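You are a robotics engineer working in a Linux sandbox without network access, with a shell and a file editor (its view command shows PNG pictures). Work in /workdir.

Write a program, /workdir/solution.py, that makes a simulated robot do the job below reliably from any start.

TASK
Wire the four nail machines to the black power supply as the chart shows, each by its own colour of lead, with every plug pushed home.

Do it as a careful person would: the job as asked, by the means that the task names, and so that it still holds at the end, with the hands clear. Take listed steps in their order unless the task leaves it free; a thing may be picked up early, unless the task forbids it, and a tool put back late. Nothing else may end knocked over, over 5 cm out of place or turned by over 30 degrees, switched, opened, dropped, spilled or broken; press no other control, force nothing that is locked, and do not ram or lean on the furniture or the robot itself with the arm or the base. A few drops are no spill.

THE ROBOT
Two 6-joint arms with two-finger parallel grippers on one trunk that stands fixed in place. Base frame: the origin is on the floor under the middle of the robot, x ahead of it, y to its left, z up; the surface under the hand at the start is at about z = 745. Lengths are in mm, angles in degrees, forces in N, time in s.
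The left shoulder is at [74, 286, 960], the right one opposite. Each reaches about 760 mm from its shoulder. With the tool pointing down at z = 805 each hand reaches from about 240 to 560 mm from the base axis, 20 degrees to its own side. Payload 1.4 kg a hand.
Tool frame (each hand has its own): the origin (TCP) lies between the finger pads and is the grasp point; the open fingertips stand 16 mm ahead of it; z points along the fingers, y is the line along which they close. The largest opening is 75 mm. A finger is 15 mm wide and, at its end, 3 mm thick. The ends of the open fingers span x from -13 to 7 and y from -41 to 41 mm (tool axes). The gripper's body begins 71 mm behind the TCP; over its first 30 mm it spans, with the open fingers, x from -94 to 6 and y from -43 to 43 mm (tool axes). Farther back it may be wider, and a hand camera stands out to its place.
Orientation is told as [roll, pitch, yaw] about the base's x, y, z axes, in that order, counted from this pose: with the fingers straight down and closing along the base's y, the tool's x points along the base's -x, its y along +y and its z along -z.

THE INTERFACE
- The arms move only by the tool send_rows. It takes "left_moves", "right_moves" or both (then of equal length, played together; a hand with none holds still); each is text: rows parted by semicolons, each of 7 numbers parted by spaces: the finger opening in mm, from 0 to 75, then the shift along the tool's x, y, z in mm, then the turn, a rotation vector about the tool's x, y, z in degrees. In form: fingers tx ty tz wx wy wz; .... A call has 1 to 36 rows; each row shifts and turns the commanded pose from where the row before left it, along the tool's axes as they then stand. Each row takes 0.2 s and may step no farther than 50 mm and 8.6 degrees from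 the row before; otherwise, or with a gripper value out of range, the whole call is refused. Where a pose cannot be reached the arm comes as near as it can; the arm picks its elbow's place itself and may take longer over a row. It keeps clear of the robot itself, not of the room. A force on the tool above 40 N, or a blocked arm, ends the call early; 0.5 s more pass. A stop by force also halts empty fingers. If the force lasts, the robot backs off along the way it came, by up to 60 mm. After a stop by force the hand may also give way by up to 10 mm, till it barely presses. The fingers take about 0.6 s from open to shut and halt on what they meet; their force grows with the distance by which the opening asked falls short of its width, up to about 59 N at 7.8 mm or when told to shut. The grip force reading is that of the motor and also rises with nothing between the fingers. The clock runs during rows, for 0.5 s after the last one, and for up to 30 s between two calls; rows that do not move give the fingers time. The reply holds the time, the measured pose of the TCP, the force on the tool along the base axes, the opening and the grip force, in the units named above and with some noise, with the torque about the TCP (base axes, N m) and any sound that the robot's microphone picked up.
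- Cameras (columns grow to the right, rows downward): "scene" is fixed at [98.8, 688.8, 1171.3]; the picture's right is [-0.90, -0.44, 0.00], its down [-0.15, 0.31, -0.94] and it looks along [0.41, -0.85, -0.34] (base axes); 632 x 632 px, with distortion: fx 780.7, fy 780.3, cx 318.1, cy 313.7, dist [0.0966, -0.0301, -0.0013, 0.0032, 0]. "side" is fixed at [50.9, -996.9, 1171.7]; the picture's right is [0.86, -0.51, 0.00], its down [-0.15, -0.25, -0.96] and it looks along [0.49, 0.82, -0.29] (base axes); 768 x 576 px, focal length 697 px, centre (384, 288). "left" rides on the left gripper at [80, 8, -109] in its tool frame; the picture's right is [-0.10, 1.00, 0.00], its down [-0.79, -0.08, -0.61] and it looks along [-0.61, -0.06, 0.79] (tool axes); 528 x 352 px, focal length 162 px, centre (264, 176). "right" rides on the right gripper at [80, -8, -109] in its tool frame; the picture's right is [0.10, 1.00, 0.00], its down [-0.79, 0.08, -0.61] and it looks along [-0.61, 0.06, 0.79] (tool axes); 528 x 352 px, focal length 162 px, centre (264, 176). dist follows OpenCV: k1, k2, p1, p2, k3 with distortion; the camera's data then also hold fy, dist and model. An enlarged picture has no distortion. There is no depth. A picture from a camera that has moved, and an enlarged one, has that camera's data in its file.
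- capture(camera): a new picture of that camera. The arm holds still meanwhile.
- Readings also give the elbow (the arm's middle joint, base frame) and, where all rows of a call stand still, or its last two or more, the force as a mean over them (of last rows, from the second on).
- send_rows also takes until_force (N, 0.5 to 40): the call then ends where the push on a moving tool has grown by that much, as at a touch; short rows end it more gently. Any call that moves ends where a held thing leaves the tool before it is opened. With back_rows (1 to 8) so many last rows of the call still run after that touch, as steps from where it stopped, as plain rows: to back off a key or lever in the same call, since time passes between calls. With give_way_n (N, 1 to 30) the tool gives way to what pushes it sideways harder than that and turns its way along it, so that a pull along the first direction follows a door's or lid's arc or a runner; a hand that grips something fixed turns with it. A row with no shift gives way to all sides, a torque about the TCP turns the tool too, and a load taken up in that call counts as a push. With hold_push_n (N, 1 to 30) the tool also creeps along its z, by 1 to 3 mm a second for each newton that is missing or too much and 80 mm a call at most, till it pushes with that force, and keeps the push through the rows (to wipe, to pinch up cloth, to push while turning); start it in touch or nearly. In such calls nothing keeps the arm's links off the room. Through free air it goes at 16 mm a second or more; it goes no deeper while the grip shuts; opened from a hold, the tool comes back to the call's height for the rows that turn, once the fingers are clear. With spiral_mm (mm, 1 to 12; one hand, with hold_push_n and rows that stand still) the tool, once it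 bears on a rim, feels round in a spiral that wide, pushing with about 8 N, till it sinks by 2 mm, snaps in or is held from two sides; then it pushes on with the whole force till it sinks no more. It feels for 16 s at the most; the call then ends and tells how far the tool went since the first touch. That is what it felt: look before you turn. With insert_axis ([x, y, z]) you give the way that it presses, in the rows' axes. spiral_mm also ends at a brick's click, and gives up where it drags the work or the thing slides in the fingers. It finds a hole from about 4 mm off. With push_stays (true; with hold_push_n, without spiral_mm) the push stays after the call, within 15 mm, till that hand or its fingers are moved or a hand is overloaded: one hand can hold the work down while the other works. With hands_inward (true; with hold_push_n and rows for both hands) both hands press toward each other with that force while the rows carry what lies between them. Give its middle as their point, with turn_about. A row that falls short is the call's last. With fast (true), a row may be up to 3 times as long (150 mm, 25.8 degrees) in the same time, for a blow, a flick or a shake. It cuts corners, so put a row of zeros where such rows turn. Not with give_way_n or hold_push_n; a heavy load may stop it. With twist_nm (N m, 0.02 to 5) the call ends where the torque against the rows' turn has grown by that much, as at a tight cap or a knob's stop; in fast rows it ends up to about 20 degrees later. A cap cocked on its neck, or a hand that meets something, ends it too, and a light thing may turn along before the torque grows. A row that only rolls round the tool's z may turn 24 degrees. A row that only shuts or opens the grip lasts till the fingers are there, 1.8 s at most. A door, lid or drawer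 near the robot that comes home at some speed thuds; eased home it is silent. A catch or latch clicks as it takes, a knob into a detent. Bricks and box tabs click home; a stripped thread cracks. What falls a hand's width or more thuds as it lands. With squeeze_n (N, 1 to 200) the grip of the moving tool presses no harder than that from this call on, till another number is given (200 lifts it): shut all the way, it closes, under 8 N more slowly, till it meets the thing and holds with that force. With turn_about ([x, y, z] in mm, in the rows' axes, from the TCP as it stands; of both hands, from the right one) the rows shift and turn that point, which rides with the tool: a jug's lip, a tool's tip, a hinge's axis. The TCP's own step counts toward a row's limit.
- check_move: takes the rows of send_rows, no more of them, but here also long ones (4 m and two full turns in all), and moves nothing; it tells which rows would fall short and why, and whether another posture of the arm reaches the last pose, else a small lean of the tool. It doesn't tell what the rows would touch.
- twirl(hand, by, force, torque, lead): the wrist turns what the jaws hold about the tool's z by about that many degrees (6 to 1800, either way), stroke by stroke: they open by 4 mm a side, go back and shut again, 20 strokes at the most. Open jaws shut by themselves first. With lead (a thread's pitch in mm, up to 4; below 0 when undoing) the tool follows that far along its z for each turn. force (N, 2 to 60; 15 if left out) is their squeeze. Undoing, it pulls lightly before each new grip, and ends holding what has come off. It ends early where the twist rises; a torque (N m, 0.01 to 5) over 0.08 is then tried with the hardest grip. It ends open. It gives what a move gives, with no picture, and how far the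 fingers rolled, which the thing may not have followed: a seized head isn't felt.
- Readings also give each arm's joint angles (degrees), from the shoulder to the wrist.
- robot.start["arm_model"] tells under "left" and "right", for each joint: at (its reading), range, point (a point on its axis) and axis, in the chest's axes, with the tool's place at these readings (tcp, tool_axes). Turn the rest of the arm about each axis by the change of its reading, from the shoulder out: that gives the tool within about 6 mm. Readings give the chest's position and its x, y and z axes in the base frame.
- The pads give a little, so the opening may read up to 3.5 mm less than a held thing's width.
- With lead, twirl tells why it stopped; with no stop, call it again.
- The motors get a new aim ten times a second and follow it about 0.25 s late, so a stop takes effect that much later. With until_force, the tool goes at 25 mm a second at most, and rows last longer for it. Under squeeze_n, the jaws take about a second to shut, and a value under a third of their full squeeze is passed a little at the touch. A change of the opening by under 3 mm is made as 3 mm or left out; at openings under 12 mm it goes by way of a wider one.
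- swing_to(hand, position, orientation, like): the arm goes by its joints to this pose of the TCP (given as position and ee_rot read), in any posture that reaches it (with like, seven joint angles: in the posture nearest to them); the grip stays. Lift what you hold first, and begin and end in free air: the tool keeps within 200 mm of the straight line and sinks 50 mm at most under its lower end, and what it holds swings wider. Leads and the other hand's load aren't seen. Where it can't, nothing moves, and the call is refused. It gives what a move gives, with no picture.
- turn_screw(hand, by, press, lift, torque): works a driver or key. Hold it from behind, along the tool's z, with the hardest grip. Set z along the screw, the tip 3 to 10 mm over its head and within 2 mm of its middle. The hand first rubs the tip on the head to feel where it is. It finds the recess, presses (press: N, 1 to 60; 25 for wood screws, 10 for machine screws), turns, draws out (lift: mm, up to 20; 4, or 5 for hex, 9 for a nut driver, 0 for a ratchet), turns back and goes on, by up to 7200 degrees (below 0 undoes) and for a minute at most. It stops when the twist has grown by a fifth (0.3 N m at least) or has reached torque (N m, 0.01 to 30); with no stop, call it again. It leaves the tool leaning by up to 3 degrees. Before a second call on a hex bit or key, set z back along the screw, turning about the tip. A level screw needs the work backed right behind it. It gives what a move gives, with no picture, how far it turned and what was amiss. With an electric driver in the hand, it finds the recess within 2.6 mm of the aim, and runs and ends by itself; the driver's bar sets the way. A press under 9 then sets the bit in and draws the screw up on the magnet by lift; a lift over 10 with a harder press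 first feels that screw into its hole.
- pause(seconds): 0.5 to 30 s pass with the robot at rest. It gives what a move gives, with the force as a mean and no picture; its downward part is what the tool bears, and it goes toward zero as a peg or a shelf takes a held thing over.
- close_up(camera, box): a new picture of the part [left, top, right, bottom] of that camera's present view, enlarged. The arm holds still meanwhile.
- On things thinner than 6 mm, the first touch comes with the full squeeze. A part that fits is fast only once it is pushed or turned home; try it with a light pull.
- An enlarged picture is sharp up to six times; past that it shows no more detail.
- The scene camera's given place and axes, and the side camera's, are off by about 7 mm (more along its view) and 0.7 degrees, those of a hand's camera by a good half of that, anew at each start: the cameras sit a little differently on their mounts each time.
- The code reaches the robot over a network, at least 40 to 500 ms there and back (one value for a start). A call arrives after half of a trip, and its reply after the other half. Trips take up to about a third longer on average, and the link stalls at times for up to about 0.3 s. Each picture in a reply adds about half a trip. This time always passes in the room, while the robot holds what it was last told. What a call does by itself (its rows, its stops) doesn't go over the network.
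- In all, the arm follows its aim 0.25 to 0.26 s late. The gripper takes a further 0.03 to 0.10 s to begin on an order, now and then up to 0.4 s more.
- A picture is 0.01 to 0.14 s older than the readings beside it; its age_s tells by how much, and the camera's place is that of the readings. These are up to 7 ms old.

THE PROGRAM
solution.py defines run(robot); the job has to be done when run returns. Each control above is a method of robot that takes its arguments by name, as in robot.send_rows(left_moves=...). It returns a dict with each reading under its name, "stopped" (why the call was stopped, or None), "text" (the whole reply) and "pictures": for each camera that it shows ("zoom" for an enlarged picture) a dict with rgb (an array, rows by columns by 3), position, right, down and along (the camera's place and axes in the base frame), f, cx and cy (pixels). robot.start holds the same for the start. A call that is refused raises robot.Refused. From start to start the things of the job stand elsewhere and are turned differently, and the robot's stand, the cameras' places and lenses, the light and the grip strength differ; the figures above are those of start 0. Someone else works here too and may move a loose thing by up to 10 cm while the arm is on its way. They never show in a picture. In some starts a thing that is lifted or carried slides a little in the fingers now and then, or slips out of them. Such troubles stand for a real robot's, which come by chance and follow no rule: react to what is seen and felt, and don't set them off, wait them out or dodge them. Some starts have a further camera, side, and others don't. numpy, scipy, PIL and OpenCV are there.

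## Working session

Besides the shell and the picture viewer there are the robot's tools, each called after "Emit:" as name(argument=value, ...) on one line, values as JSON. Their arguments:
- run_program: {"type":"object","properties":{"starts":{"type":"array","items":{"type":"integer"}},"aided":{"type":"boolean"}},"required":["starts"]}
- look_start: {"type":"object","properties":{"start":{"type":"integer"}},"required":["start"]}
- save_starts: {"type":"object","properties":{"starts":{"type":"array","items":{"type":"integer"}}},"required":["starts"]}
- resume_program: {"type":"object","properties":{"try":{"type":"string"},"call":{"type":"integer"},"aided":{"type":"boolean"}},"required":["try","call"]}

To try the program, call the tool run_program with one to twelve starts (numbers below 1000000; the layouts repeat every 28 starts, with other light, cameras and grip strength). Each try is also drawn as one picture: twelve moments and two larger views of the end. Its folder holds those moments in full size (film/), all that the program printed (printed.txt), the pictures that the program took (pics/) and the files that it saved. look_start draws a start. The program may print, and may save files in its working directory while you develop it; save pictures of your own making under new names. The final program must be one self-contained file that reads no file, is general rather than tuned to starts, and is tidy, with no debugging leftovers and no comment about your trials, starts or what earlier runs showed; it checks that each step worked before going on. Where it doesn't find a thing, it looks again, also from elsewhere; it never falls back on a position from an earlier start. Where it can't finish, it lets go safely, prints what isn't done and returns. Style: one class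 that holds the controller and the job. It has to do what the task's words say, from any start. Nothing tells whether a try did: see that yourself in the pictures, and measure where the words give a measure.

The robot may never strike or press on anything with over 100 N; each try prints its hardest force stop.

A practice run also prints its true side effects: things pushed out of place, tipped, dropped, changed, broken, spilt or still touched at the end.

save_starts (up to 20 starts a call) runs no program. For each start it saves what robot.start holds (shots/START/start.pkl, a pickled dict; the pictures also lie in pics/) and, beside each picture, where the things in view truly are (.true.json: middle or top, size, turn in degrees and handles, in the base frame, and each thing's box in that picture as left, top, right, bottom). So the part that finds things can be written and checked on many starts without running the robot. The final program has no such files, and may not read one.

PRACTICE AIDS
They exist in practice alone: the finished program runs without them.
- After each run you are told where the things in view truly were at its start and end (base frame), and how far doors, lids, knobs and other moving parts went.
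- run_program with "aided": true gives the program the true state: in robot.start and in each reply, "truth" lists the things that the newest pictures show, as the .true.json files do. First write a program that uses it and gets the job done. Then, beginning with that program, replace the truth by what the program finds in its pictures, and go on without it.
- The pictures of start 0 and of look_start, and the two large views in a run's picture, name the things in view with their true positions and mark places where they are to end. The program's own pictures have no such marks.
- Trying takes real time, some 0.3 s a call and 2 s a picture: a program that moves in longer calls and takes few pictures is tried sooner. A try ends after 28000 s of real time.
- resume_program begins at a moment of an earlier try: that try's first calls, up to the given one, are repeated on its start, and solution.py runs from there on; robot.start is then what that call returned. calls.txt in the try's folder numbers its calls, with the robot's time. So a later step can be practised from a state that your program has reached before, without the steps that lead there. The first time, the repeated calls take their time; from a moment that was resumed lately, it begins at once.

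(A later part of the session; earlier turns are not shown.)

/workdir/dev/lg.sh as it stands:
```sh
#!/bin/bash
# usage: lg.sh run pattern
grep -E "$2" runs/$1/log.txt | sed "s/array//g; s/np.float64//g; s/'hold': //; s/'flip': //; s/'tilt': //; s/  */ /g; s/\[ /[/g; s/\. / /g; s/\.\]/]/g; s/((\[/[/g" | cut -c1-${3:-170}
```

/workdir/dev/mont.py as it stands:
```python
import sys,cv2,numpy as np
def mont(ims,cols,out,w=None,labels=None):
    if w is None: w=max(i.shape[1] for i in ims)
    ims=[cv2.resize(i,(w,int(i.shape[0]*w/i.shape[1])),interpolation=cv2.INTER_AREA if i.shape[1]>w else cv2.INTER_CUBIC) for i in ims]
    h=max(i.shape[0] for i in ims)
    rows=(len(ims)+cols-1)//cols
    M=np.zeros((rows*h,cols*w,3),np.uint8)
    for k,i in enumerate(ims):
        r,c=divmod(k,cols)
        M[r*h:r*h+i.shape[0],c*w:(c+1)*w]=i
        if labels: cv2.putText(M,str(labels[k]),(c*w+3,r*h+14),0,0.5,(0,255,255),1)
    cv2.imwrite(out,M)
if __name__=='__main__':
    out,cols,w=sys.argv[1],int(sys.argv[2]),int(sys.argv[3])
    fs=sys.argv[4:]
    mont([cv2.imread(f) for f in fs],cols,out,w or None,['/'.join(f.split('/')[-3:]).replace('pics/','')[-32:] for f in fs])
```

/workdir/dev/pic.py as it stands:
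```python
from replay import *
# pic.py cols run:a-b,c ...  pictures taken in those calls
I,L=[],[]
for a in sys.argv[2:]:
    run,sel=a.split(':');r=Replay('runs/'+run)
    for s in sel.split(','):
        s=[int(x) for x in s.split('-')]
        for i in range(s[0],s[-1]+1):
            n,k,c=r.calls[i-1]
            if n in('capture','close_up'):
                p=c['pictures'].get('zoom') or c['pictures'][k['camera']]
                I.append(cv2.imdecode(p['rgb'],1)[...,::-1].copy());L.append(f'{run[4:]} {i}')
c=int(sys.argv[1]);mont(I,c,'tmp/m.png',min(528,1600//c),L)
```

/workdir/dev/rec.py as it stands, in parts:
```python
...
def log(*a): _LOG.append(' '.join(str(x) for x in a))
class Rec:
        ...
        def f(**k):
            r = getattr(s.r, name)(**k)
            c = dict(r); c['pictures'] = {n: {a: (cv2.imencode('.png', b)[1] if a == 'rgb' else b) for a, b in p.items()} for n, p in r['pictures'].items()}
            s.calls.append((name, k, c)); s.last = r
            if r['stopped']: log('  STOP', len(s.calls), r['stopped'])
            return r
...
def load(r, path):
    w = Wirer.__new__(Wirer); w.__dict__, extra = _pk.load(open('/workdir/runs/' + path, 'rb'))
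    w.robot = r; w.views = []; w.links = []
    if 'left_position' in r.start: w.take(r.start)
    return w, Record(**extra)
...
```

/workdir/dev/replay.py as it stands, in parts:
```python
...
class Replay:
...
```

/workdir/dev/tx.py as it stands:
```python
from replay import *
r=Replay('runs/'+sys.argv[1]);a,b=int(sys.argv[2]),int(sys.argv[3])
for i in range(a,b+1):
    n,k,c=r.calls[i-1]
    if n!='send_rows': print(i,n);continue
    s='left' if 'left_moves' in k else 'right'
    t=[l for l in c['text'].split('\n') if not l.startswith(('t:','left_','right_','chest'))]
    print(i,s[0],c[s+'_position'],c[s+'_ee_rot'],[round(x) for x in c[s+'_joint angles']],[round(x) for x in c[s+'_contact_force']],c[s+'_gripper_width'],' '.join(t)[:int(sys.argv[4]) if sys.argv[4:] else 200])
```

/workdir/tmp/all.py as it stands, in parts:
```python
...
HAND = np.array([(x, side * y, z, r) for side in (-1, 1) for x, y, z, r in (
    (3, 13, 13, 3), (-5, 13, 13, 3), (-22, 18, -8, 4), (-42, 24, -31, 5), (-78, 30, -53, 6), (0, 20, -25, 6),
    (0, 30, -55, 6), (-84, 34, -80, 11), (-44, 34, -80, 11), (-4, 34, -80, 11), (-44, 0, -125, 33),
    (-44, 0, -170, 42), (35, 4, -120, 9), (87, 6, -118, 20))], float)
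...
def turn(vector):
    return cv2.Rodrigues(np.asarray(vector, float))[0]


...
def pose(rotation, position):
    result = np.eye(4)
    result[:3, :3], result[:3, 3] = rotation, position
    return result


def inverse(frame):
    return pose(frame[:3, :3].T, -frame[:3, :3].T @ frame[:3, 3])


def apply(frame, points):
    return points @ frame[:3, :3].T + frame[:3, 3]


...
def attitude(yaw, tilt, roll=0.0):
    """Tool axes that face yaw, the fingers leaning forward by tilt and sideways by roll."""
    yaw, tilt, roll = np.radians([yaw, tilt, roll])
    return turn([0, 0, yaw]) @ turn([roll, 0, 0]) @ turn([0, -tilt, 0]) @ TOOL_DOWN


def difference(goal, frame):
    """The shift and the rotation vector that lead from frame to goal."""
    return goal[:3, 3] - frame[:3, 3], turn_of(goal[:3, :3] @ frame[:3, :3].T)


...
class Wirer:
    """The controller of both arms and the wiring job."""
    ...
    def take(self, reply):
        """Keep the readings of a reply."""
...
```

View /workdir/tmp/m.png

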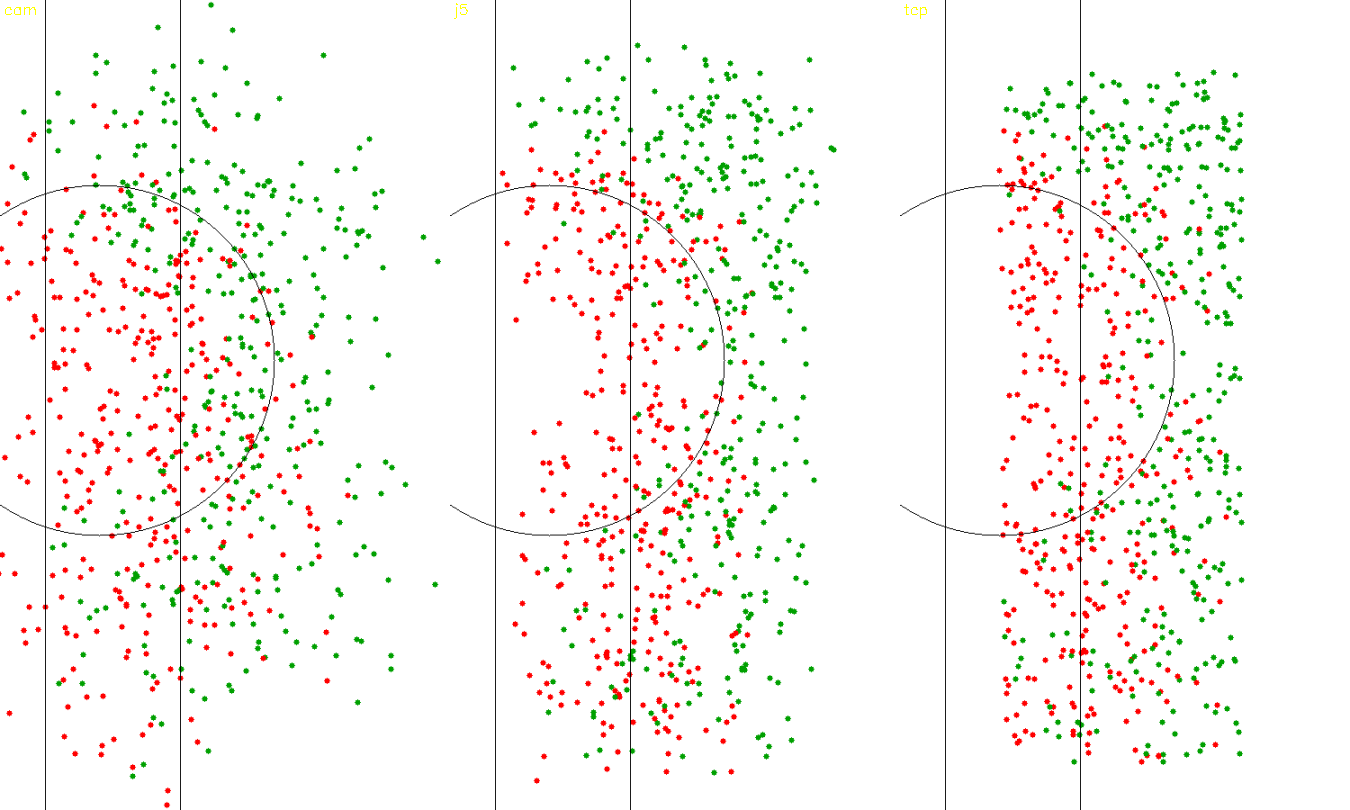

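```bash
cd /workdir && export OMP_NUM_THREADS=1 OPENBLAS_NUM_THREADS=1 && cat > dev/t11.py <<'E'
from replay import *
from scipy.optimize import differential_evolution as de
r=Replay('runs/014_start1');w=Wirer(r);a=w.arms[0]
D=pickle.load(open('runs/014_start1/D.pkl','rb'))
ok=np.array(['every row' in t for g,t in D])
C=np.array([apply(inverse(w.level)@g,HAND[:,:3]) for g,t in D])
def dist(p,C):
    o=np.stack([C[...,0]-p[0],np.abs(C[...,1])-p[1],np.maximum(p[2]-C[...,2],C[...,2]-p[3])])
    return (np.linalg.norm(np.maximum(o,0),axis=0)+np.minimum(o.max(0),0)-HAND[:,3]).min(-1)
def loss(p):
    d=dist(p,C);return np.sum(1/(1+np.exp(np.clip(np.where(ok,d,-d)/3,-30,30))))
res=de(loss,[(60,200),(350,520),(700,900),(850,1050)],seed=0,tol=1e-4)
d=dist(res.x,C);print(res.x,res.fun,np.sort(d[ok])[:12],np.sort(d[~ok])[-40:])
for run in ['013_start1','013_start2']:
    r=Replay('runs/'+run);w=Wirer(r);seen=[]
    for i,(n,k,c) in enumerate(r.calls):
        if "robot's body" in c['text']:
            w.take(c);a=w.arms['right_moves' in k]
            if any(np.abs(a.angles-s).max()<0.06 for s in seen): continue
            seen.append(a.angles);print(i+1,dist(res.x,apply(a.read,HAND[:,:3])).round(1),end='; ')
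E
python3 dev/t11.py
```

```text
[179.14 474.69 754.99 850.  ] 83.56173066109714 [-24.15 -24.1  -21.15 -20.11 -18.3  -17.54 -16.3  -14.82 -13.66 -13.5  -13.43 -12.28] [25.57 25.57 25.57 25.57 26.22 26.22 26.22 26.22 26.22 26.22 26.22 26.22 26.26 28.79 28.79 28.79 28.79 28.79 28.79 28.79 28.79 28.79 28.79 28.95 28.95 28.95 28.95 28.95 28.95 29.63 29.63 29.63 29.63
 29.63 29.63 29.63 30.27 32.48 43.65 50.7 ]
421 -22.4; 669 -22.8; 708 -45.7; 780 -2.4; 802 -11.5; 876 -21.9; 904 -5.1; 925 -28.8; 958 -8.8; 971 -18.6; 1021 -6.0; 1067 -3.5; 1085 -4.0; 261 1.6; 
```

```bash
cd /workdir && export OMP_NUM_THREADS=1 OPENBLAS_NUM_THREADS=1 && python3 - <<'E'
import sys;sys.path.insert(0,'dev')
from mont import *
import glob
fs=sorted(glob.glob('shots/*/pics/000_scene.png'))[:6]+sorted(glob.glob('shots/*/pics/000_side.png'))[:2]
mont([cv2.imread(f) for f in fs],4,'tmp/m.png',400,[f[6:] for f in fs])
E
```

```text
(no output)
```

View /workdir/tmp/m.png

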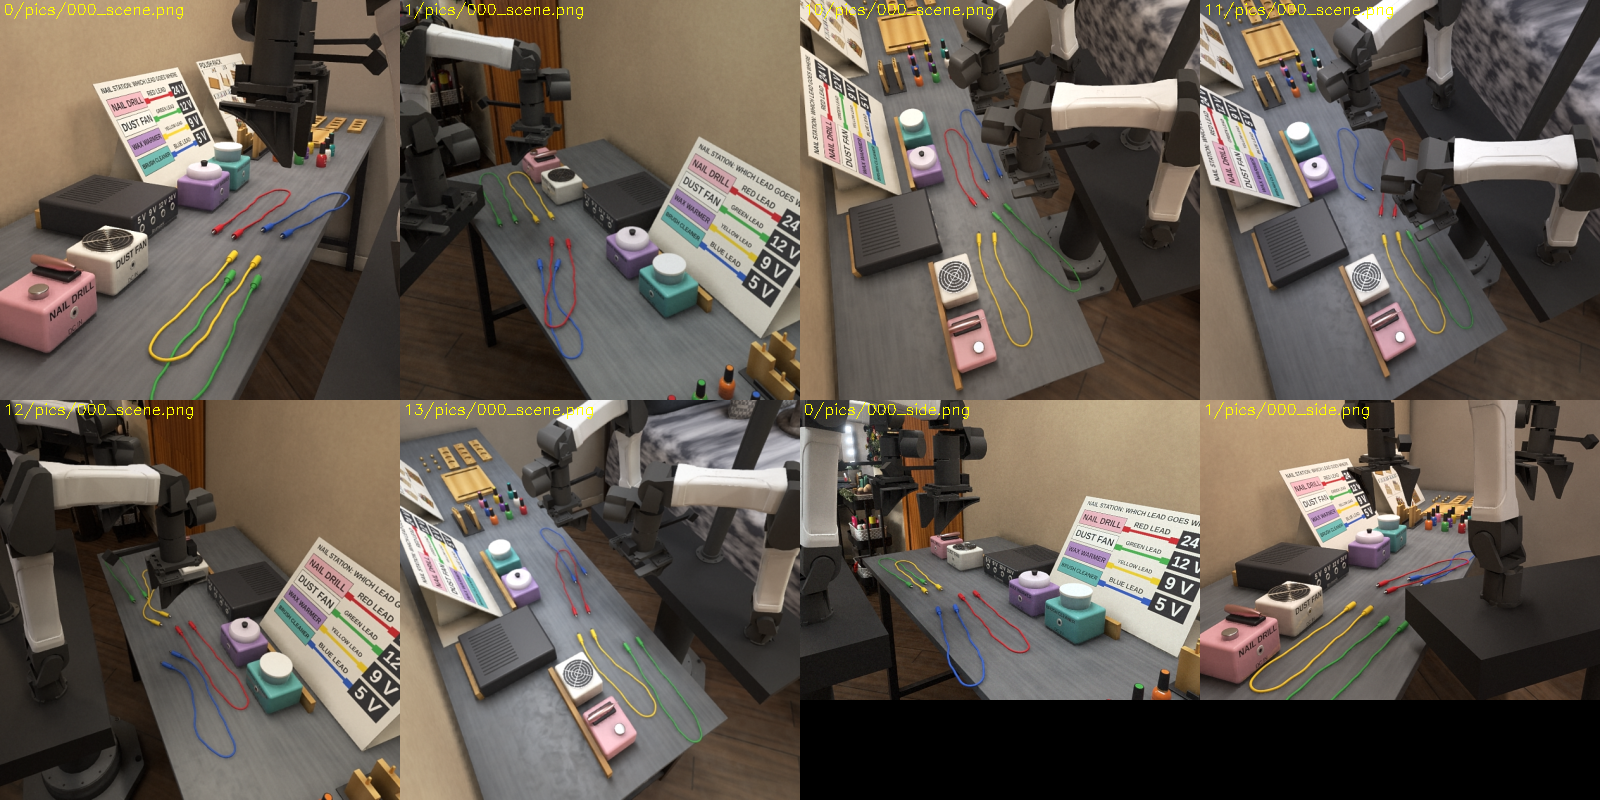

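```bash
cd /workdir && export OMP_NUM_THREADS=1 OPENBLAS_NUM_THREADS=1 && cat > dev/t11.py <<'E'
from replay import *
from scipy.optimize import differential_evolution as de
r=Replay('runs/014_start1');w=Wirer(r);a=w.arms[0]
D=[d for d in pickle.load(open('runs/014_start1/D.pkl','rb')) if '; an' not in d[1]]
print([t for g,t in D if 'body' in t][:2])
ok=np.array(['every row' in t for g,t in D])
G=np.array([inverse(w.level)@g for g,t in D]);S=[]
for run in ['013_start1','013_start2']:
    r=Replay('runs/'+run);w=Wirer(r);seen=[]
    for i,(n,k,c) in enumerate(r.calls):
        if "robot's body" in c['text']:
            w.take(c);a=w.arms['right_moves' in k]
            if any(np.abs(a.angles-s).max()<0.06 for s in seen): continue
            seen.append(a.angles);S.append(a.read)
S=np.array(S)
def dist(p,G,full=0):
    H=np.vstack([HAND,[[p[5],p[6],p[7],p[8]],[p[5],-p[6],p[7],p[8]]]])
    C=np.einsum('nij,kj->nki',G[:,:3,:3],H[:,:3])+G[:,None,:3,3]
    o=np.stack([C[...,0]-p[0],np.abs(C[...,1])-p[1],np.maximum(p[2]-C[...,2],C[...,2]-p[3])])
    d=(np.linalg.norm(np.maximum(o,0),axis=0)+np.minimum(o.max(0),0)-H[:,3])-p[4]
    return d if full else d.min(-1)
def loss(p):
    d=dist(p,G);return np.sum(1/(1+np.exp(np.clip(np.where(ok,d,-d)/3,-30,30))))+np.log(1+(dist(p,S)/3)**2).sum()
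res=de(loss,[(60,200),(350,520),(700,900),(850,1050),(0,50),(-80,0),(0,70),(-150,-60),(5,40)],seed=0,tol=1e-3,maxiter=150)
d=dist(res.x,G);print(res.x,res.fun,np.sort(d[ok])[:20],np.sort(d[~ok])[-20:],dist(res.x,S),dist(res.x,S,1).argmin(1))
for i in np.argsort(np.where(ok,d,99))[:6]: print(G[i][:3,3],d[i],dist(res.x,G[i:i+1],1).argmin())
E
python3 dev/t11.py
```

```text
["left hand would fall short: row 1 (row 1: the arm would meet the robot's body; short by 249.0 mm and 32.0 degrees; no clear posture reaches the last pose from here)", "left hand would fall short: row 1 (row 1: the arm would meet the robot's body; short by 60.0 mm and 24.0 degrees; no clear posture reaches the last pose from here)"]
[173.23 421.   817.71 850.73   2.16 -68.44  38.03 -90.82  40.  ] 81.43653570065601 [-17.4  -17.19 -14.55 -13.79  -9.75  -9.73  -8.09  -5.92  -5.91  -5.77  -2.03  -1.32  -0.15   0.49   2.91   3.27   3.47   4.6    6.     7.42] [25.9  25.9  25.9  25.9  25.9  26.06 26.06 26.06 26.06 26.06 26.74 26.74 26.74 28.01 29.06 29.18 33.58 42.73 45.89 55.7 ] [ -0.17  -2.1   -2.     1.48  -8.36 -18.14   0.24  -3.88   0.26   1.97  -2.25   1.31  -0.26  -1.3 ] [29 13 13  5  6  9  5  3  5  3 17 16 17 27]
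[294.72 178.77 785.  ] -17.40202013657014 13
[ 268.7  -138.13  757.  ] -17.185904230252856 29
[310.67 263.49 785.  ] -14.54989968730177 13
[313.88 -87.66 785.  ] -13.792570049102034 27
[322.57 290.31 785.  ] -9.746814570656392 27
[226.43 455.84 757.  ] -9.73399777126855 28
```

```bash
cd /workdir && export OMP_NUM_THREADS=1 OPENBLAS_NUM_THREADS=1 && python3 - <<'E'
s=open('dev/t11.py').read()
s=s.replace("S=np.array(S)\n","""S=np.array(S)
g0=inverse(w.level)@pose(attitude(0,5),[340,330,130])
def path(g):
    sh,sp=difference(g,g0);return [pose(turn(sp*k)@g0[:3,:3],g0[:3,3]+sh*k) for k in np.linspace(0.4,1,6)]
GP=np.array([path(g) for g in G]).reshape(-1,4,4)
""").replace("d=dist(p,G);","d=dist(p,GP).reshape(-1,6).min(1);").replace("d=dist(res.x,G);","d=dist(res.x,GP).reshape(-1,6).min(1);")
s=s.replace("res=de(loss,[(60,200),(350,520),(700,900),(850,1050),(0,50),(-80,0),(0,70),(-150,-60),(5,40)],seed=0,tol=1e-3,maxiter=150)","""from scipy.optimize import minimize
res=min([minimize(loss,x0,method='Powell',options=dict(maxfev=1500)) for x0 in ([130,420,830,890,15,-44,40,-90,15],[140,400,830,890,20,-44,40,-90,15])],key=lambda r:r.fun)""")
open('dev/t11.py','w').write(s)
E
time python3 dev/t11.py | tail -8
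```

```text
["left hand would fall short: row 1 (row 1: the arm would meet the robot's body; short by 249.0 mm and 32.0 degrees; no clear posture reaches the last pose from here)", "left hand would fall short: row 1 (row 1: the arm would meet the robot's body; short by 60.0 mm and 24.0 degrees; no clear posture reaches the last pose from here)"]
[146.42 416.39 833.21 893.07   8.99 -49.43  47.98 -79.07   6.64] 96.43689534861946 [-37.16 -37.16 -31.88 -29.39 -28.91 -28.85 -28.71 -28.7  -28.39 -28.07 -27.91 -27.08 -27.08 -26.63 -26.49 -26.47 -26.26 -25.97 -25.83 -25.83] [ 6.13  7.4   8.92  9.43 10.18 11.43 13.87 14.11 14.16 15.29 15.83 15.85 16.71 19.71 21.84 23.74 26.94 27.01 30.74 33.18] [  0.77   0.01  -0.16   1.54  -1.55   1.88  -0.85 -11.1    0.86   0.4    0.54  -0.28  -0.58 -16.73] [29 13 13  9  9  9  9 29  9  9 21 28 28 27]
[251.95  -2.57 820.  ] -37.16404807171857 27
[181.7  515.35 820.  ] -37.16404807171857 13
[ 84.04 524.01 820.  ] -31.87526224811147 27
[219.15 382.8  820.  ] -29.392195262358015 13
[ 66.81  -7.69 895.  ] -28.91129205738075 14
[109.56  77.49 895.  ] -28.85207891588918 0
real	0m39.514s
user	0m39.288s
sys	0m0.170s
```

```bash
cd /workdir && export OMP_NUM_THREADS=1 OPENBLAS_NUM_THREADS=1 && dev/lg.sh 013_start1 "^(27[0-9]|28[0-9]) " 200;  python3 dev/tx.py 013_start1 276 296 1; for k in 0 2 3; do echo; dev/lg.sh 013_start$k "MOVE|landing|STRAIN|STOP|not there|False" 150; done
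```

```text
273 seen red [(374.0, 381.0, 111, 0.81, 0.1)]
273 seen yellow [(335.0, 484.0, -48, 1.0, 0.0), (302.0, 453.0, -47, 0.95, 0.0)]
273 seen green [(244.0, 436.0, -50, 0.92, 0.0), (209.0, 408.0, -50, 0.91, 0.0)]
273 MOVE red [374 381 6] nail drill left {-13.0, 0, 35.0} 11.3 None
277 pick [373.47 380.44 5.77] 111.0 -0.01 [0.93 0.92]
277 landing -13.0 [1.09 9.24 9.21 0.87 0.98]
284 width 10.9 [-0.78 -0.47 0.23] [0.19 1.94 -2.25] 59.0
276 l [390.5, 353.3, 791.5] [-0.3, -37.2, 107.2] [2, 34, 0, 108, 51, 125, 113] [0, 0, 1] 21.6 l
277 close_up
278 l [390.0, 353.3, 784.0] [-0.3, -37.4, 107.0] [2, 35, 0, 108, 50, 125, 113] [0, 0, 2] 18.7 l
279 l [389.6, 354.0, 781.3] [-0.5, -37.4, 107.2] [2, 35, 0, 109, 49, 125, 113] [0, -1, 1] 18.7 l
280 l [389.5, 353.9, 780.9] [-0.5, -37.4, 107.3] [2, 35, 0, 109, 49, 125, 113] [0, 0, 2] 18.7 l
281 l [388.2, 353.9, 774.7] [-0.3, -37.4, 107.1] [2, 36, 0, 109, 48, 125, 113] [1, -1, 3] 18.7 l
282 l [388.4, 354.0, 769.0] [-0.3, -37.4, 107.1] [2, 37, 0, 109, 47, 125, 113] [-1, 0, 0] 18.7 l
283 l [388.1, 353.8, 765.3] [-0.1, -37.5, 107.0] [2, 38, 0, 110, 46, 125, 113] [-1, -1, 1] 18.7 l
284 l [388.1, 354.0, 765.2] [-0.1, -37.5, 106.9] [2, 38, 0, 110, 46, 125, 113] [-1, 0, 1] 10.9 l
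285 l [395.5, 344.4, 774.6] [-0.7, -37.9, 107.8] [3, 38, 0, 106, 50, 125, 116] [-2, 3, 0] 10.9 l
286 l [394.5, 348.3, 821.5] [-0.8, -38.8, 107.9] [3, 32, 0, 104, 59, 126, 116] [-3, 2, -2] 10.9 l
287 l [369.4, 373.2, 822.3] [6.2, -31.3, 101.2] [-5, 27, 0, 110, 54, 120, 101] [-4, -1, 0] 10.9 l
288 l [344.0, 404.4, 823.4] [8.4, -24.5, 96.7] [-14, 22, 0, 116, 48, 115, 86] [5, 1, -1] 10.9 l
289 l [323.9, 433.6, 821.2] [6.8, -18.0, 92.9] [-24, 18, 0, 120, 41, 109, 70] [7, 0, -1] 10.9 l
290 l [300.4, 463.7, 821.8] [3.4, -13.2, 88.0] [-34, 16, 0, 124, 35, 103, 54] [3, -2, 0] 10.9 l
291 l [272.2, 492.0, 820.6] [0.5, -11.0, 82.4] [-43, 14, 0, 127, 31, 97, 38] [-1, -4, -1] 10.9 l
292 l [247.9, 522.9, 820.7] [-4.0, -12.2, 76.6] [-53, 12, 0, 129, 26, 91, 24] [4, 1, 0] 10.9 l
293 l [240.1, 543.0, 824.2] [-11.8, -15.4, 69.7] [-60, 12, 0, 130, 21, 81, 10] [10, -1, -1] 10.9 l
294 l [251.4, 513.8, 821.8] [-0.5, -12.8, 79.3] [-49, 12, 0, 129, 28, 96, 30] [-1, 1, -2] 10.9 l
295 l [238.3, 537.3, 824.0] [-10.0, -16.2, 70.2] [-58, 10, 0, 132, 20, 84, 11] [12, 2, -3] 10.9 l
296 l [250.5, 511.7, 821.5] [-0.2, -12.6, 79.0] [-49, 12, 0, 129, 28, 96, 30] [-2, -1, -1] 10.9 l

88 MOVE blue [336 -176 5] outlet 1 right {-13.0, 0, 35.0} 16.0 None
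93 landing -13.0 [1 0.15 0.21 0.12 0.18]
138 MOVE blue [410 -178 5] brush cleaner right {-13.0, 0, 35.0} 8.7 None
143 landing -13.0 [1.15 0.15 0.21 1.12 1.19]
184 MOVE red [464 -133 5] outlet 4 right {-13.0, 0, 35.0} 18.5 None
189 landing -13.0 [1 0.15 0.21 0.12 0.18]
227 MOVE red [422 -123 5] nail drill right {-13.0, 0, 35.0} 12.5 [380., -93., 6]), 2)
232 landing -13.0 [1 0.15 0.21 0.57 1.15]
257 MOVE red [389 -74 6] nail drill left {-13.0, 0, 35.0} 10.5 None
261 landing -13.0 [1 0.15 0.21 0.12 0.18]
309 MOVE yellow [402 -64 6] outlet 2 left {-13.0, 0, 35.0} 21.0 None
314 landing -13.0 [1 0.15 0.21 1.12 1.1 ]
356 MOVE yellow [342 -63 6] wax warmer left {-13.0, 0, 35.0} 15.0 [453., -114., 6]), 2)
361 landing -13.0 [1 0.17 0.21 0.72 0.8 ]
392 MOVE yellow [458 -136 6] wax warmer right {-13.0, 0, 35.0} 13.0 None
396 landing -13.0 [1 0.15 0.21 0.12 0.35]
444 MOVE green [301 2 6] outlet 3 left {-13.0, 0, 35.0} 23.5 None
448 landing -13.0 [1 0.15 0.21 0.12 0.18]
497 MOVE green [327 7 5] dust fan left {-13.0, 0, 35.0} 16.0 None
502 landing -13.0 [1.17 0.75 1.21 0.59 0.29]

88 MOVE blue [269 -102 5] outlet 1 right {-13.0, 0, 35.0} 16.0 None
93 landing -13.0 [1 0.15 0.21 0.12 0.18]
134 MOVE blue [316 -71 6] brush cleaner right {-13.0, 0, 35.0} 9.0 None
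139 landing -13.0 [1.08 0.21 0.71 0.12 0.18]
194 MOVE red [364 17 6] outlet 4 right {-13.0, 0, 35.0} 18.5 None
199 landing -13.0 [1 0.15 0.21 1.12 0.33]
244 MOVE red [317 -5 5] nail drill right {-13.0, 0, 35.0} 12.7 [317., 39., 6]), 2)
249 landing -13.0 [1 0.15 0.21 0.28 0.18]
288 MOVE red [319 82 5] nail drill left {-13.0, 0, 35.0} 10.8 None
292 landing -13.0 [1 9.15 9.21 0.12 0.18]
340 MOVE yellow [400 88 6] outlet 2 left {-13.0, 0, 35.0} 21.0 None
343 pick: not there [0.37]
352 MOVE yellow [399 65 6] outlet 2 left {-13.0, 0, 35.0} 21.0 None
357 landing -13.0 [1 0.15 0.21 0.73 0.18]
396 MOVE yellow [353 72 6] wax warmer left {-13.0, 0, 35.0} 16.0 None
401 landing 12 [1 0.31 0.22 1.14 0.18]
422 MOVE yellow [353 71 6] wax warmer left {-13.0, 0, 35.0} 16.9 None
427 landing -44 [0.79 1.16 0.21 1.69 0.18]
474 press 21.5 False [1 1.3 6.1 8.4 9.2 9.9 10.1 10.4 10.8] [-0.68 0.74 -0.85] [6.5 -0.41 2.87]
485 MOVE green [303 94 6] dust fan left {-13.0, 0, 35.0} 23.5 None
490 landing -13.0 [1 0.15 0.21 0.12 0.5 ]
531 MOVE green [244 111 5] outlet 3 left {-13.0, 0, 35.0} 15.5 None
536 landing -13.0 [1 0.15 0.21 0.12 0.18]

88 MOVE blue [270 -179 5] outlet 1 right {-13.0, 0, 35.0} 16.0 None
93 landing -13.0 [1 0.15 0.21 0.12 0.18]
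139 MOVE blue [348 -228 5] brush cleaner right {-13.0, 0, 35.0} 8.0 None
144 landing -13.0 [1 0.15 0.21 0.12 0.18]
184 MOVE red [381 -139 5] nail drill right {-13.0, 0, 5} 20.8 [398., -98., 6]), -28)
189 landing -13.0 [1 0.15 0.21 0.12 0.18]
214 MOVE red [401 -90 5] nail drill left {-13.0, 0, 35.0} 18.5 None
218 landing -13.0 [1 0.15 0.21 0.12 0.18]
269 MOVE red [455 -124 6] outlet 4 left {-13.0, 0, 35.0} 10.5 None
274 landing -13.0 [1 0.15 0.21 0.12 0.18]
321 MOVE yellow [388 13 6] outlet 2 left {-13.0, 0, 5} 23.5 [445., -25., 6]), 17)
326 landing -13.0 [1.05 9.15 9.21 1.04 1.19]
353 MOVE yellow [429 -33 6] outlet 2 left {-13.0, 0, 35.0} 21.0 None
358 landing -13.0 [1 0.29 0.94 0.12 0.18]
397 MOVE yellow [355 4 6] wax warmer left {-13.0, 0, 35.0} 15.3 None
402 landing 12 [0.24 0.69 0.32 1.14 0.24]
425 MOVE yellow [353 9 6] wax warmer left {-13.0, 0, 35.0} 14.7 None
430 landing -13.0 [1 0.15 0.21 1.12 0.18]
486 press 21.5 False [0.9 1.5 5.9 8.1 8.7 9 9.4 10.1 10.5] [-1.19 1 -0.42] [6.89 2.24 -0.95]
497 MOVE green [335 -34 5] dust fan left {-13.0, 0, 35.0} 23.5 None
502 landing -13.0 [1 0.15 0.21 0.99 1.19]
551 MOVE green [319 -9 6] outlet 3 left {-13.0, 0, 35.0} 15.8 None
556 landing -13.0 [1.03 0.15 0.21 1.12 1.19]
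```

```bash
cd /workdir && export OMP_NUM_THREADS=1 OPENBLAS_NUM_THREADS=1 && for k in 012_start3 013_start0 013_start2 013_start3; do echo $k; dev/lg.sh $k "press" 150; done; python3 dev/tx.py 013_start3 476 489 1; cat > dev/tr.py <<'E'
from replay import *
r=Replay('runs/'+sys.argv[1]);a,b=int(sys.argv[2]),int(sys.argv[3]);last=None
for i in range(a,b+1):
    t=[(t['name'],t['centre'],t.get('tilt')) for t in r.calls[i-1][2].get('truth',[]) if any(k in t['name'] for k in sys.argv[4:])]
    if t and t!=last: print(i,t);last=t
E
python3 dev/tr.py 013_start3 474 600 "yellow plug" wax | cut -c1-200 | head -30
```

```text
012_start3
239 press 3 3.4 [-4.66 -0.63 0.13]
240 press 7 4.9 [-1.78 -1.16 0.44]
241 press 11 9.3 snap [3.91 -1.79 1.23]
277 press 3 3.2 [-4.78 0.59 1.69]
278 press 7 4.3 [-2.35 0.77 3.01]
279 press 11 8.7 [3.33 0.3 2.97]
280 press 14 11.4 snap [7.06 0.21 2.69]
324 press 3 0.4 [-7.57 -0.28 -0.6 ]
325 press 7 4.5 [-2.23 -1.17 1.5 ]
326 press 11 9.0 snap [3.61 -1.48 2.73]
370 press 3 1.1 [-6.94 0.22 -0.02]
371 press 7 1.1 [-5.61 0.65 -0.72]
372 press 11 4.9 [-0.43 0.33 1.27]
373 press 14 9.7 snap [5.33 0.51 2.05]
472 press 3 -1.0 [-9.02 0.03 0.16]
473 press 7 2.4 [-4.34 -0.25 2.68]
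474 press 11 3.6 [-1.8 -0.21 3.37]
475 press 14 7.5 snap [3.1 -0.39 4.63]
523 press 3 2.6 [-5.38 0.19 0.01]
524 press 7 5.1 [-1.56 0.21 0.87]
525 press 11 7.1 [1.75 0.38 1.48]
526 press 14 11.4 snap [7.02 0.52 1.23]
635 press 3 -0.4 [-8.41 -0.49 0.75]
636 press 7 3.0 [-3.65 -1.34 2.23]
637 press 11 7.2 snap [1.84 -1.79 2.41]
885 press 3 -1.0 [-9.01 -0.95 -0.05]
886 press 7 2.2 [-4.47 0.07 2.15]
887 press 11 2.6 [-2.74 -0.5 2.7 ]
888 press 14 2.9 [-1.44 0.06 3.32]
889 press 16 6.8 snap [3.08 -0.13 3.36]
013_start0
127 press 14 True [1.5 2.3 3.8 5.6 10 ] [1.51 -0.4 0.62] [1.56 -0.05 -1.74]
173 press 14 True [1.2 2.3 3.9 7 11.5] [2.81 1.52 0.23] [-0.4 1.07 -0.94]
216 press 11 True [1.1 1.5 4 8.7] [0.69 -1.57 0.43] [2.38 0.45 -1.85]
298 press 14 True [1 1.9 4.7 6.7 9.3] [0.93 0.19 0.56] [2.36 -2.03 1.19]
345 press 11 True [0.9 1.2 5.8 10.4] [2.09 3.32 0.79] [3.37 -2.43 -0.12]
433 press 14 True [0.8 0.8 3.4 4.7 8.5] [0.23 -0.16 0.69] [2.75 -0.09 1.26]
486 press 14 True [0.8 1.4 4.7 7.7 12.1] [2.46 1.73 0.54] [3.05 0.66 -0.53]
534 press 11 True [1.3 2.7 5.8 10.8] [1.67 0.66 -0.06] [1.58 -0.22 -0.68]
013_start2
123 press 11 True [1.7 4.3 6.2 11.6] [3.32 -1.83 -0.38] [1.48 0.51 -0.24]
183 press 14 True [1.2 2.7 4.2 4.2 11.2] [0.07 -1.73 -0.08] [3.02 1.01 1.78]
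233 press 16 True [0.9 1.3 1.7 4 5 9.9] [1.69 -2.23 0.73] [3.05 2.19 -0.43]
329 press 14 True [-0.2 0.8 3 4.4 8.1] [-1.69 0.13 1.63] [3.99 0.11 1.5 ]
385 press 11 True [1.2 2.3 5 9.8] [1.75 1.87 -0.4 ] [3.26 -1.41 0.3 ]
474 press 21.5 False [1 1.3 6.1 8.4 9.2 9.9 10.1 10.4 10.8] [-0.68 0.74 -0.85] [6.5 -0.41 2.87]
520 press 11 True [1.1 2.5 6 10.8] [1.13 -1.23 -0.12] [1.03 -0.91 0.25]
571 press 14 True [0.9 1.8 4.2 6.2 10.7] [2.16 2.19 0.43] [3.18 -2.43 0.15]
013_start3
128 press 11 True [1 1.3 4.5 9.1] [0.6 -1.37 0.02] [3.39 0.05 0.12]
173 press 16 True [1.9 3.3 6.6 8.4 8.6 10.7] [0.13 0.69 -0.15] [2.64 0.26 0.14]
258 press 14 True [0.3 0.3 3.3 5.2 8.8] [-1.23 0.08 0.52] [4.19 2.18 0.04]
310 press 14 True [1 1.2 3.9 5.8 10.9] [2.25 0.77 0.34] [3.3 1.97 0.5 ]
386 press 14 True [1.2 1.4 3.8 5.1 8.9] [0.96 1.58 0.03] [2.09 -0.61 -2.28]
486 press 21.5 False [0.9 1.5 5.9 8.1 8.7 9 9.4 10.1 10.5] [-1.19 1 -0.42] [6.89 2.24 -0.95]
540 press 11 True [0.8 1.5 4.5 10 ] [0.64 -0.66 -0.05] [3.11 2.42 -1.88]
593 press 14 True [1.3 2.9 5.2 6.5 11 ] [2.58 1.51 -0.26] [0.53 0.25 -4.11]
476 l [434.1, -203.1, 788.5] [-19.7, -29.9, 2.7] [54, 70, 0, 43, 33, 102, 47] [-3, 3, -1] 10.6 l
477 l [434.3, -203.0, 788.6] [-19.6, -29.7, 2.5] [54, 70, 0, 42, 34, 101, 47] [-4, 3, 0] 10.6 l
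478 l [436.1, -202.5, 789.3] [-19.8, -29.8, 2.5] [53, 70, 0, 42, 34, 101, 47] [-4, -1, 1] 10.6 l
479 l [441.8, -202.2, 789.0] [-19.8, -30.6, 3.4] [53, 71, 0, 41, 34, 102, 47] [-13, 8, 2] 10.6 l
480 l [445.1, -203.3, 790.2] [-20.1, -30.8, 3.8] [53, 72, 0, 40, 34, 102, 47] [-14, 2, 0] 10.6 l
481 l [446.8, -203.2, 790.1] [-19.8, -30.7, 4.0] [53, 73, 0, 37, 36, 102, 48] [-21, 10, 0] 10.6 l
482 l [447.8, -203.0, 790.5] [-19.8, -30.6, 4.2] [53, 74, 0, 36, 36, 102, 48] [-21, 7, -1] 10.6 l
483 l [448.9, -202.5, 790.2] [-19.8, -30.6, 4.3] [53, 74, 0, 36, 36, 102, 48] [-29, 15, 3] 10.6 l
484 l [450.2, -202.9, 790.8] [-19.8, -30.7, 4.5] [53, 74, 0, 35, 37, 103, 48] [-26, 7, 1] 10.6 l
485 l [451.2, -202.7, 791.1] [-19.7, -30.6, 4.6] [52, 75, 0, 34, 38, 103, 48] [-29, 10, 1] 10.6 l
486 l [439.5, -204.0, 789.0] [-19.5, -29.4, 3.0] [53, 73, 0, 38, 36, 101, 48] [-4, 3, 3] 10.6 l
487 l [441.8, -204.2, 789.7] [-19.7, -29.6, 3.0] [53, 73, 0, 37, 37, 101, 47] [-3, 2, 0] 21.8 l
488 l [440.3, -200.6, 822.8] [-19.8, -29.7, 3.0] [53, 69, 0, 37, 40, 101, 47] [7, -11, -2] 21.8 l
489 l [406.5, 129.0, 898.5] [-0.2, 3.5, 5.4] [22, 39, 0, 71, 73, 88, 28] [-10, 2, -2] 21.8 l
474 [('yellow plug', [435.0, -214.0, 779.0], 89), ('yellow plug', [496.0, 1.0, 779.0], 90), ('wax warmer', [503.0, -215.0, 796.0], 0)]
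475 [('yellow plug', [436.0, -214.0, 778.0], 89), ('yellow plug', [496.0, 1.0, 779.0], 90), ('wax warmer', [503.0, -215.0, 796.0], 0)]
476 [('yellow plug', [436.0, -214.0, 779.0], 89), ('yellow plug', [496.0, 1.0, 779.0], 90), ('wax warmer', [503.0, -215.0, 796.0], 0)]
479 [('yellow plug', [440.0, -214.0, 779.0], 90), ('yellow plug', [496.0, 1.0, 779.0], 90), ('wax warmer', [504.0, -216.0, 796.0], 0)]
480 [('yellow plug', [441.0, -215.0, 779.0], 90), ('yellow plug', [496.0, 1.0, 779.0], 90), ('wax warmer', [504.0, -217.0, 796.0], 0)]
485 [('yellow plug', [441.0, -215.0, 779.0], 89), ('yellow plug', [496.0, 1.0, 779.0], 90), ('wax warmer', [504.0, -217.0, 796.0], 0)]
488 [('yellow plug', [440.0, -215.0, 779.0], 90), ('yellow plug', [496.0, 1.0, 779.0], 90), ('wax warmer', [504.0, -217.0, 796.0], 0)]
489 [('yellow plug', [440.0, -215.0, 779.0], 90), ('yellow plug', [496.0, 1.0, 779.0], 90)]
494 [('yellow plug', [440.0, -215.0, 779.0], 90), ('yellow plug', [496.0, 1.0, 779.0], 90), ('wax warmer', [504.0, -217.0, 796.0], 0)]
498 [('yellow plug', [440.0, -215.0, 779.0], 90), ('yellow plug', [496.0, 1.0, 779.0], 90)]
499 [('yellow plug', [440.0, -215.0, 779.0], 90), ('yellow plug', [496.0, 1.0, 779.0], 90), ('wax warmer', [504.0, -217.0, 796.0], 0)]
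515 [('yellow plug', [440.0, -215.0, 779.0], 90), ('yellow plug', [496.0, 1.0, 779.0], 90)]
548 [('yellow plug', [440.0, -215.0, 779.0], 90), ('yellow plug', [496.0, 1.0, 779.0], 90), ('wax warmer', [504.0, -217.0, 796.0], 0)]
552 [('yellow plug', [440.0, -215.0, 779.0], 90), ('yellow plug', [496.0, 1.0, 779.0], 90)]
553 [('yellow plug', [440.0, -215.0, 779.0], 90), ('yellow plug', [496.0, 1.0, 779.0], 90), ('wax warmer', [504.0, -217.0, 796.0], 0)]
596 [('yellow plug', [440.0, -215.0, 779.0], 90), ('yellow plug', [496.0, 1.0, 779.0], 90)]
```

```bash
cd /workdir && export OMP_NUM_THREADS=1 OPENBLAS_NUM_THREADS=1 && for k in 013_start0 013_start2 013_start3; do echo $k; dev/lg.sh $k "inspect" 150; done; ls runs/013_start3/film | head -20; python3 dev/pic.py 3 013_start3:426-486 013_start2:423-474 013_start0:393-433
```

```text
013_start0
113 inspect [-11.08 0.31 23.69] [-0.82 0 0.57] [0.95] [(0.76, ([-0.01, 0.19, 0.11]))]
160 inspect [-10.39 0.24 23.56] [-0.82 -0.01 0.57] [0.96] [(0.79, ([0.02, -0.31, -0.25]))]
202 inspect [-12.5 0.26 20.62] [-0.82 0 0.58] [0.94] [(0.77, ([-0.04, 0.95, -0.18]))]
279 inspect [-11.87 0.28 21.7 ] [-0.81 -0 0.58] [0.74] [(0.87, ([0.01, -0.33, -0.93]))]
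329 inspect [-12.08 0.11 21.64] [-0.82 -0 0.58] [0.76] [(0.76, ([0.07, -1.64, 0.94]))]
412 inspect [-12.53 0.27 22.53] [-0.79 0 0.61] [0.9] [(0.81, ([-0.03, 0.37, -0.59]))]
466 inspect [-11.37 0.04 23.21] [-0.81 -0.01 0.58] [0.73] [(0.74, ([0.01, -0.19, 0.8 ]))]
522 inspect [-8.82 0.1 24.44] [-0.81 -0.01 0.59] [0.8] [(0.87, ([-0 , 0.02, 0.34]))]
013_start2
111 inspect [-10.88 -0.77 23.72] [-0.82 0.01 0.57] [0.94] [(0.69, ([0.01, -0.21, -0.37]))]
164 inspect [-7.96 -0.64 23.97] [-0.81 0.02 0.59] [0.96] [(0.7, ([-0.05, 0.78, -0.17]))]
215 inspect [-12.38 -0.85 22.19] [-0.82 0.01 0.58] [0.98] [(0.76, ([0.04, -1.03, -0.29]))]
311 inspect [-12.45 0.28 22.68] [-0.81 -0.01 0.59] [0.84] [(0.88, ([-0 , 0.25, -0.58]))]
372 inspect [-12.22 0.22 21.46] [-0.82 -0.01 0.57] [0.95] [(0.76, ([0.06, -1.7 , -0.27]))]
451 inspect [-11.15 0.18 20.55] [-0.82 -0.01 0.58] [0.9] [(0.81, ([-0.14, -1.15, 0.29]))]
505 inspect [-11.07 0.23 23.37] [-0.81 -0.01 0.58] [0.97] [(0.86, ([0.01, -0.45, -0.48]))]
557 inspect [-12.1 0.22 22.61] [-0.82 -0.01 0.57] [0.96] [(0.75, ([0.05, -1.42, 0.03]))]
013_start3
110 inspect [-11.04 0.03 22.22] [-0.82 0.01 0.57] [0.81] [(0.74, ([-0.01, 0.28, 0.71]))]
159 inspect [-11.04 -0.1 22.56] [-0.81 -0.01 0.58] [0.78] [(0.76, ([0.02, 0.29, -0.1 ]))]
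238 inspect [-12.26 -0.89 22.22] [-0.82 0 0.57] [0.84] [(0.77, ([-0.01, -0.86, 0.3 ]))]
290 inspect [-12.92 -0.77 22.79] [-0.82 0 0.57] [0.93] [(0.69, ([-0.02, 0.57, 0.48]))]
371 inspect [-10.06 -0.88 21.2 ] [-0.73 0 0.68] [0.98] [(0.74, ([0.02, -0.58, 0.35]))]
452 inspect [-11.02 -0.95 22.37] [-0.81 0 0.59] [0.84] [(0.69, ([0.05, 0.25, 0.3 ]))]
523 inspect [-10.58 -0.93 22.67] [-0.82 0 0.57] [0.81] [(0.77, ([-0 , 0.27, 0.41]))]
573 inspect [-10.73 -0.94 23.61] [-0.82 0 0.57] [0.92] [(0.72, ([0.02, -0.63, 0.32]))]
00_0s.png
01_40s.png
02_65s.png
03_102s.png
04_188s.png
05_236s.png
06_331s.png
07_409s.png
08_563s.png
09_776s.png
10_862s.png
11_999s.png
```

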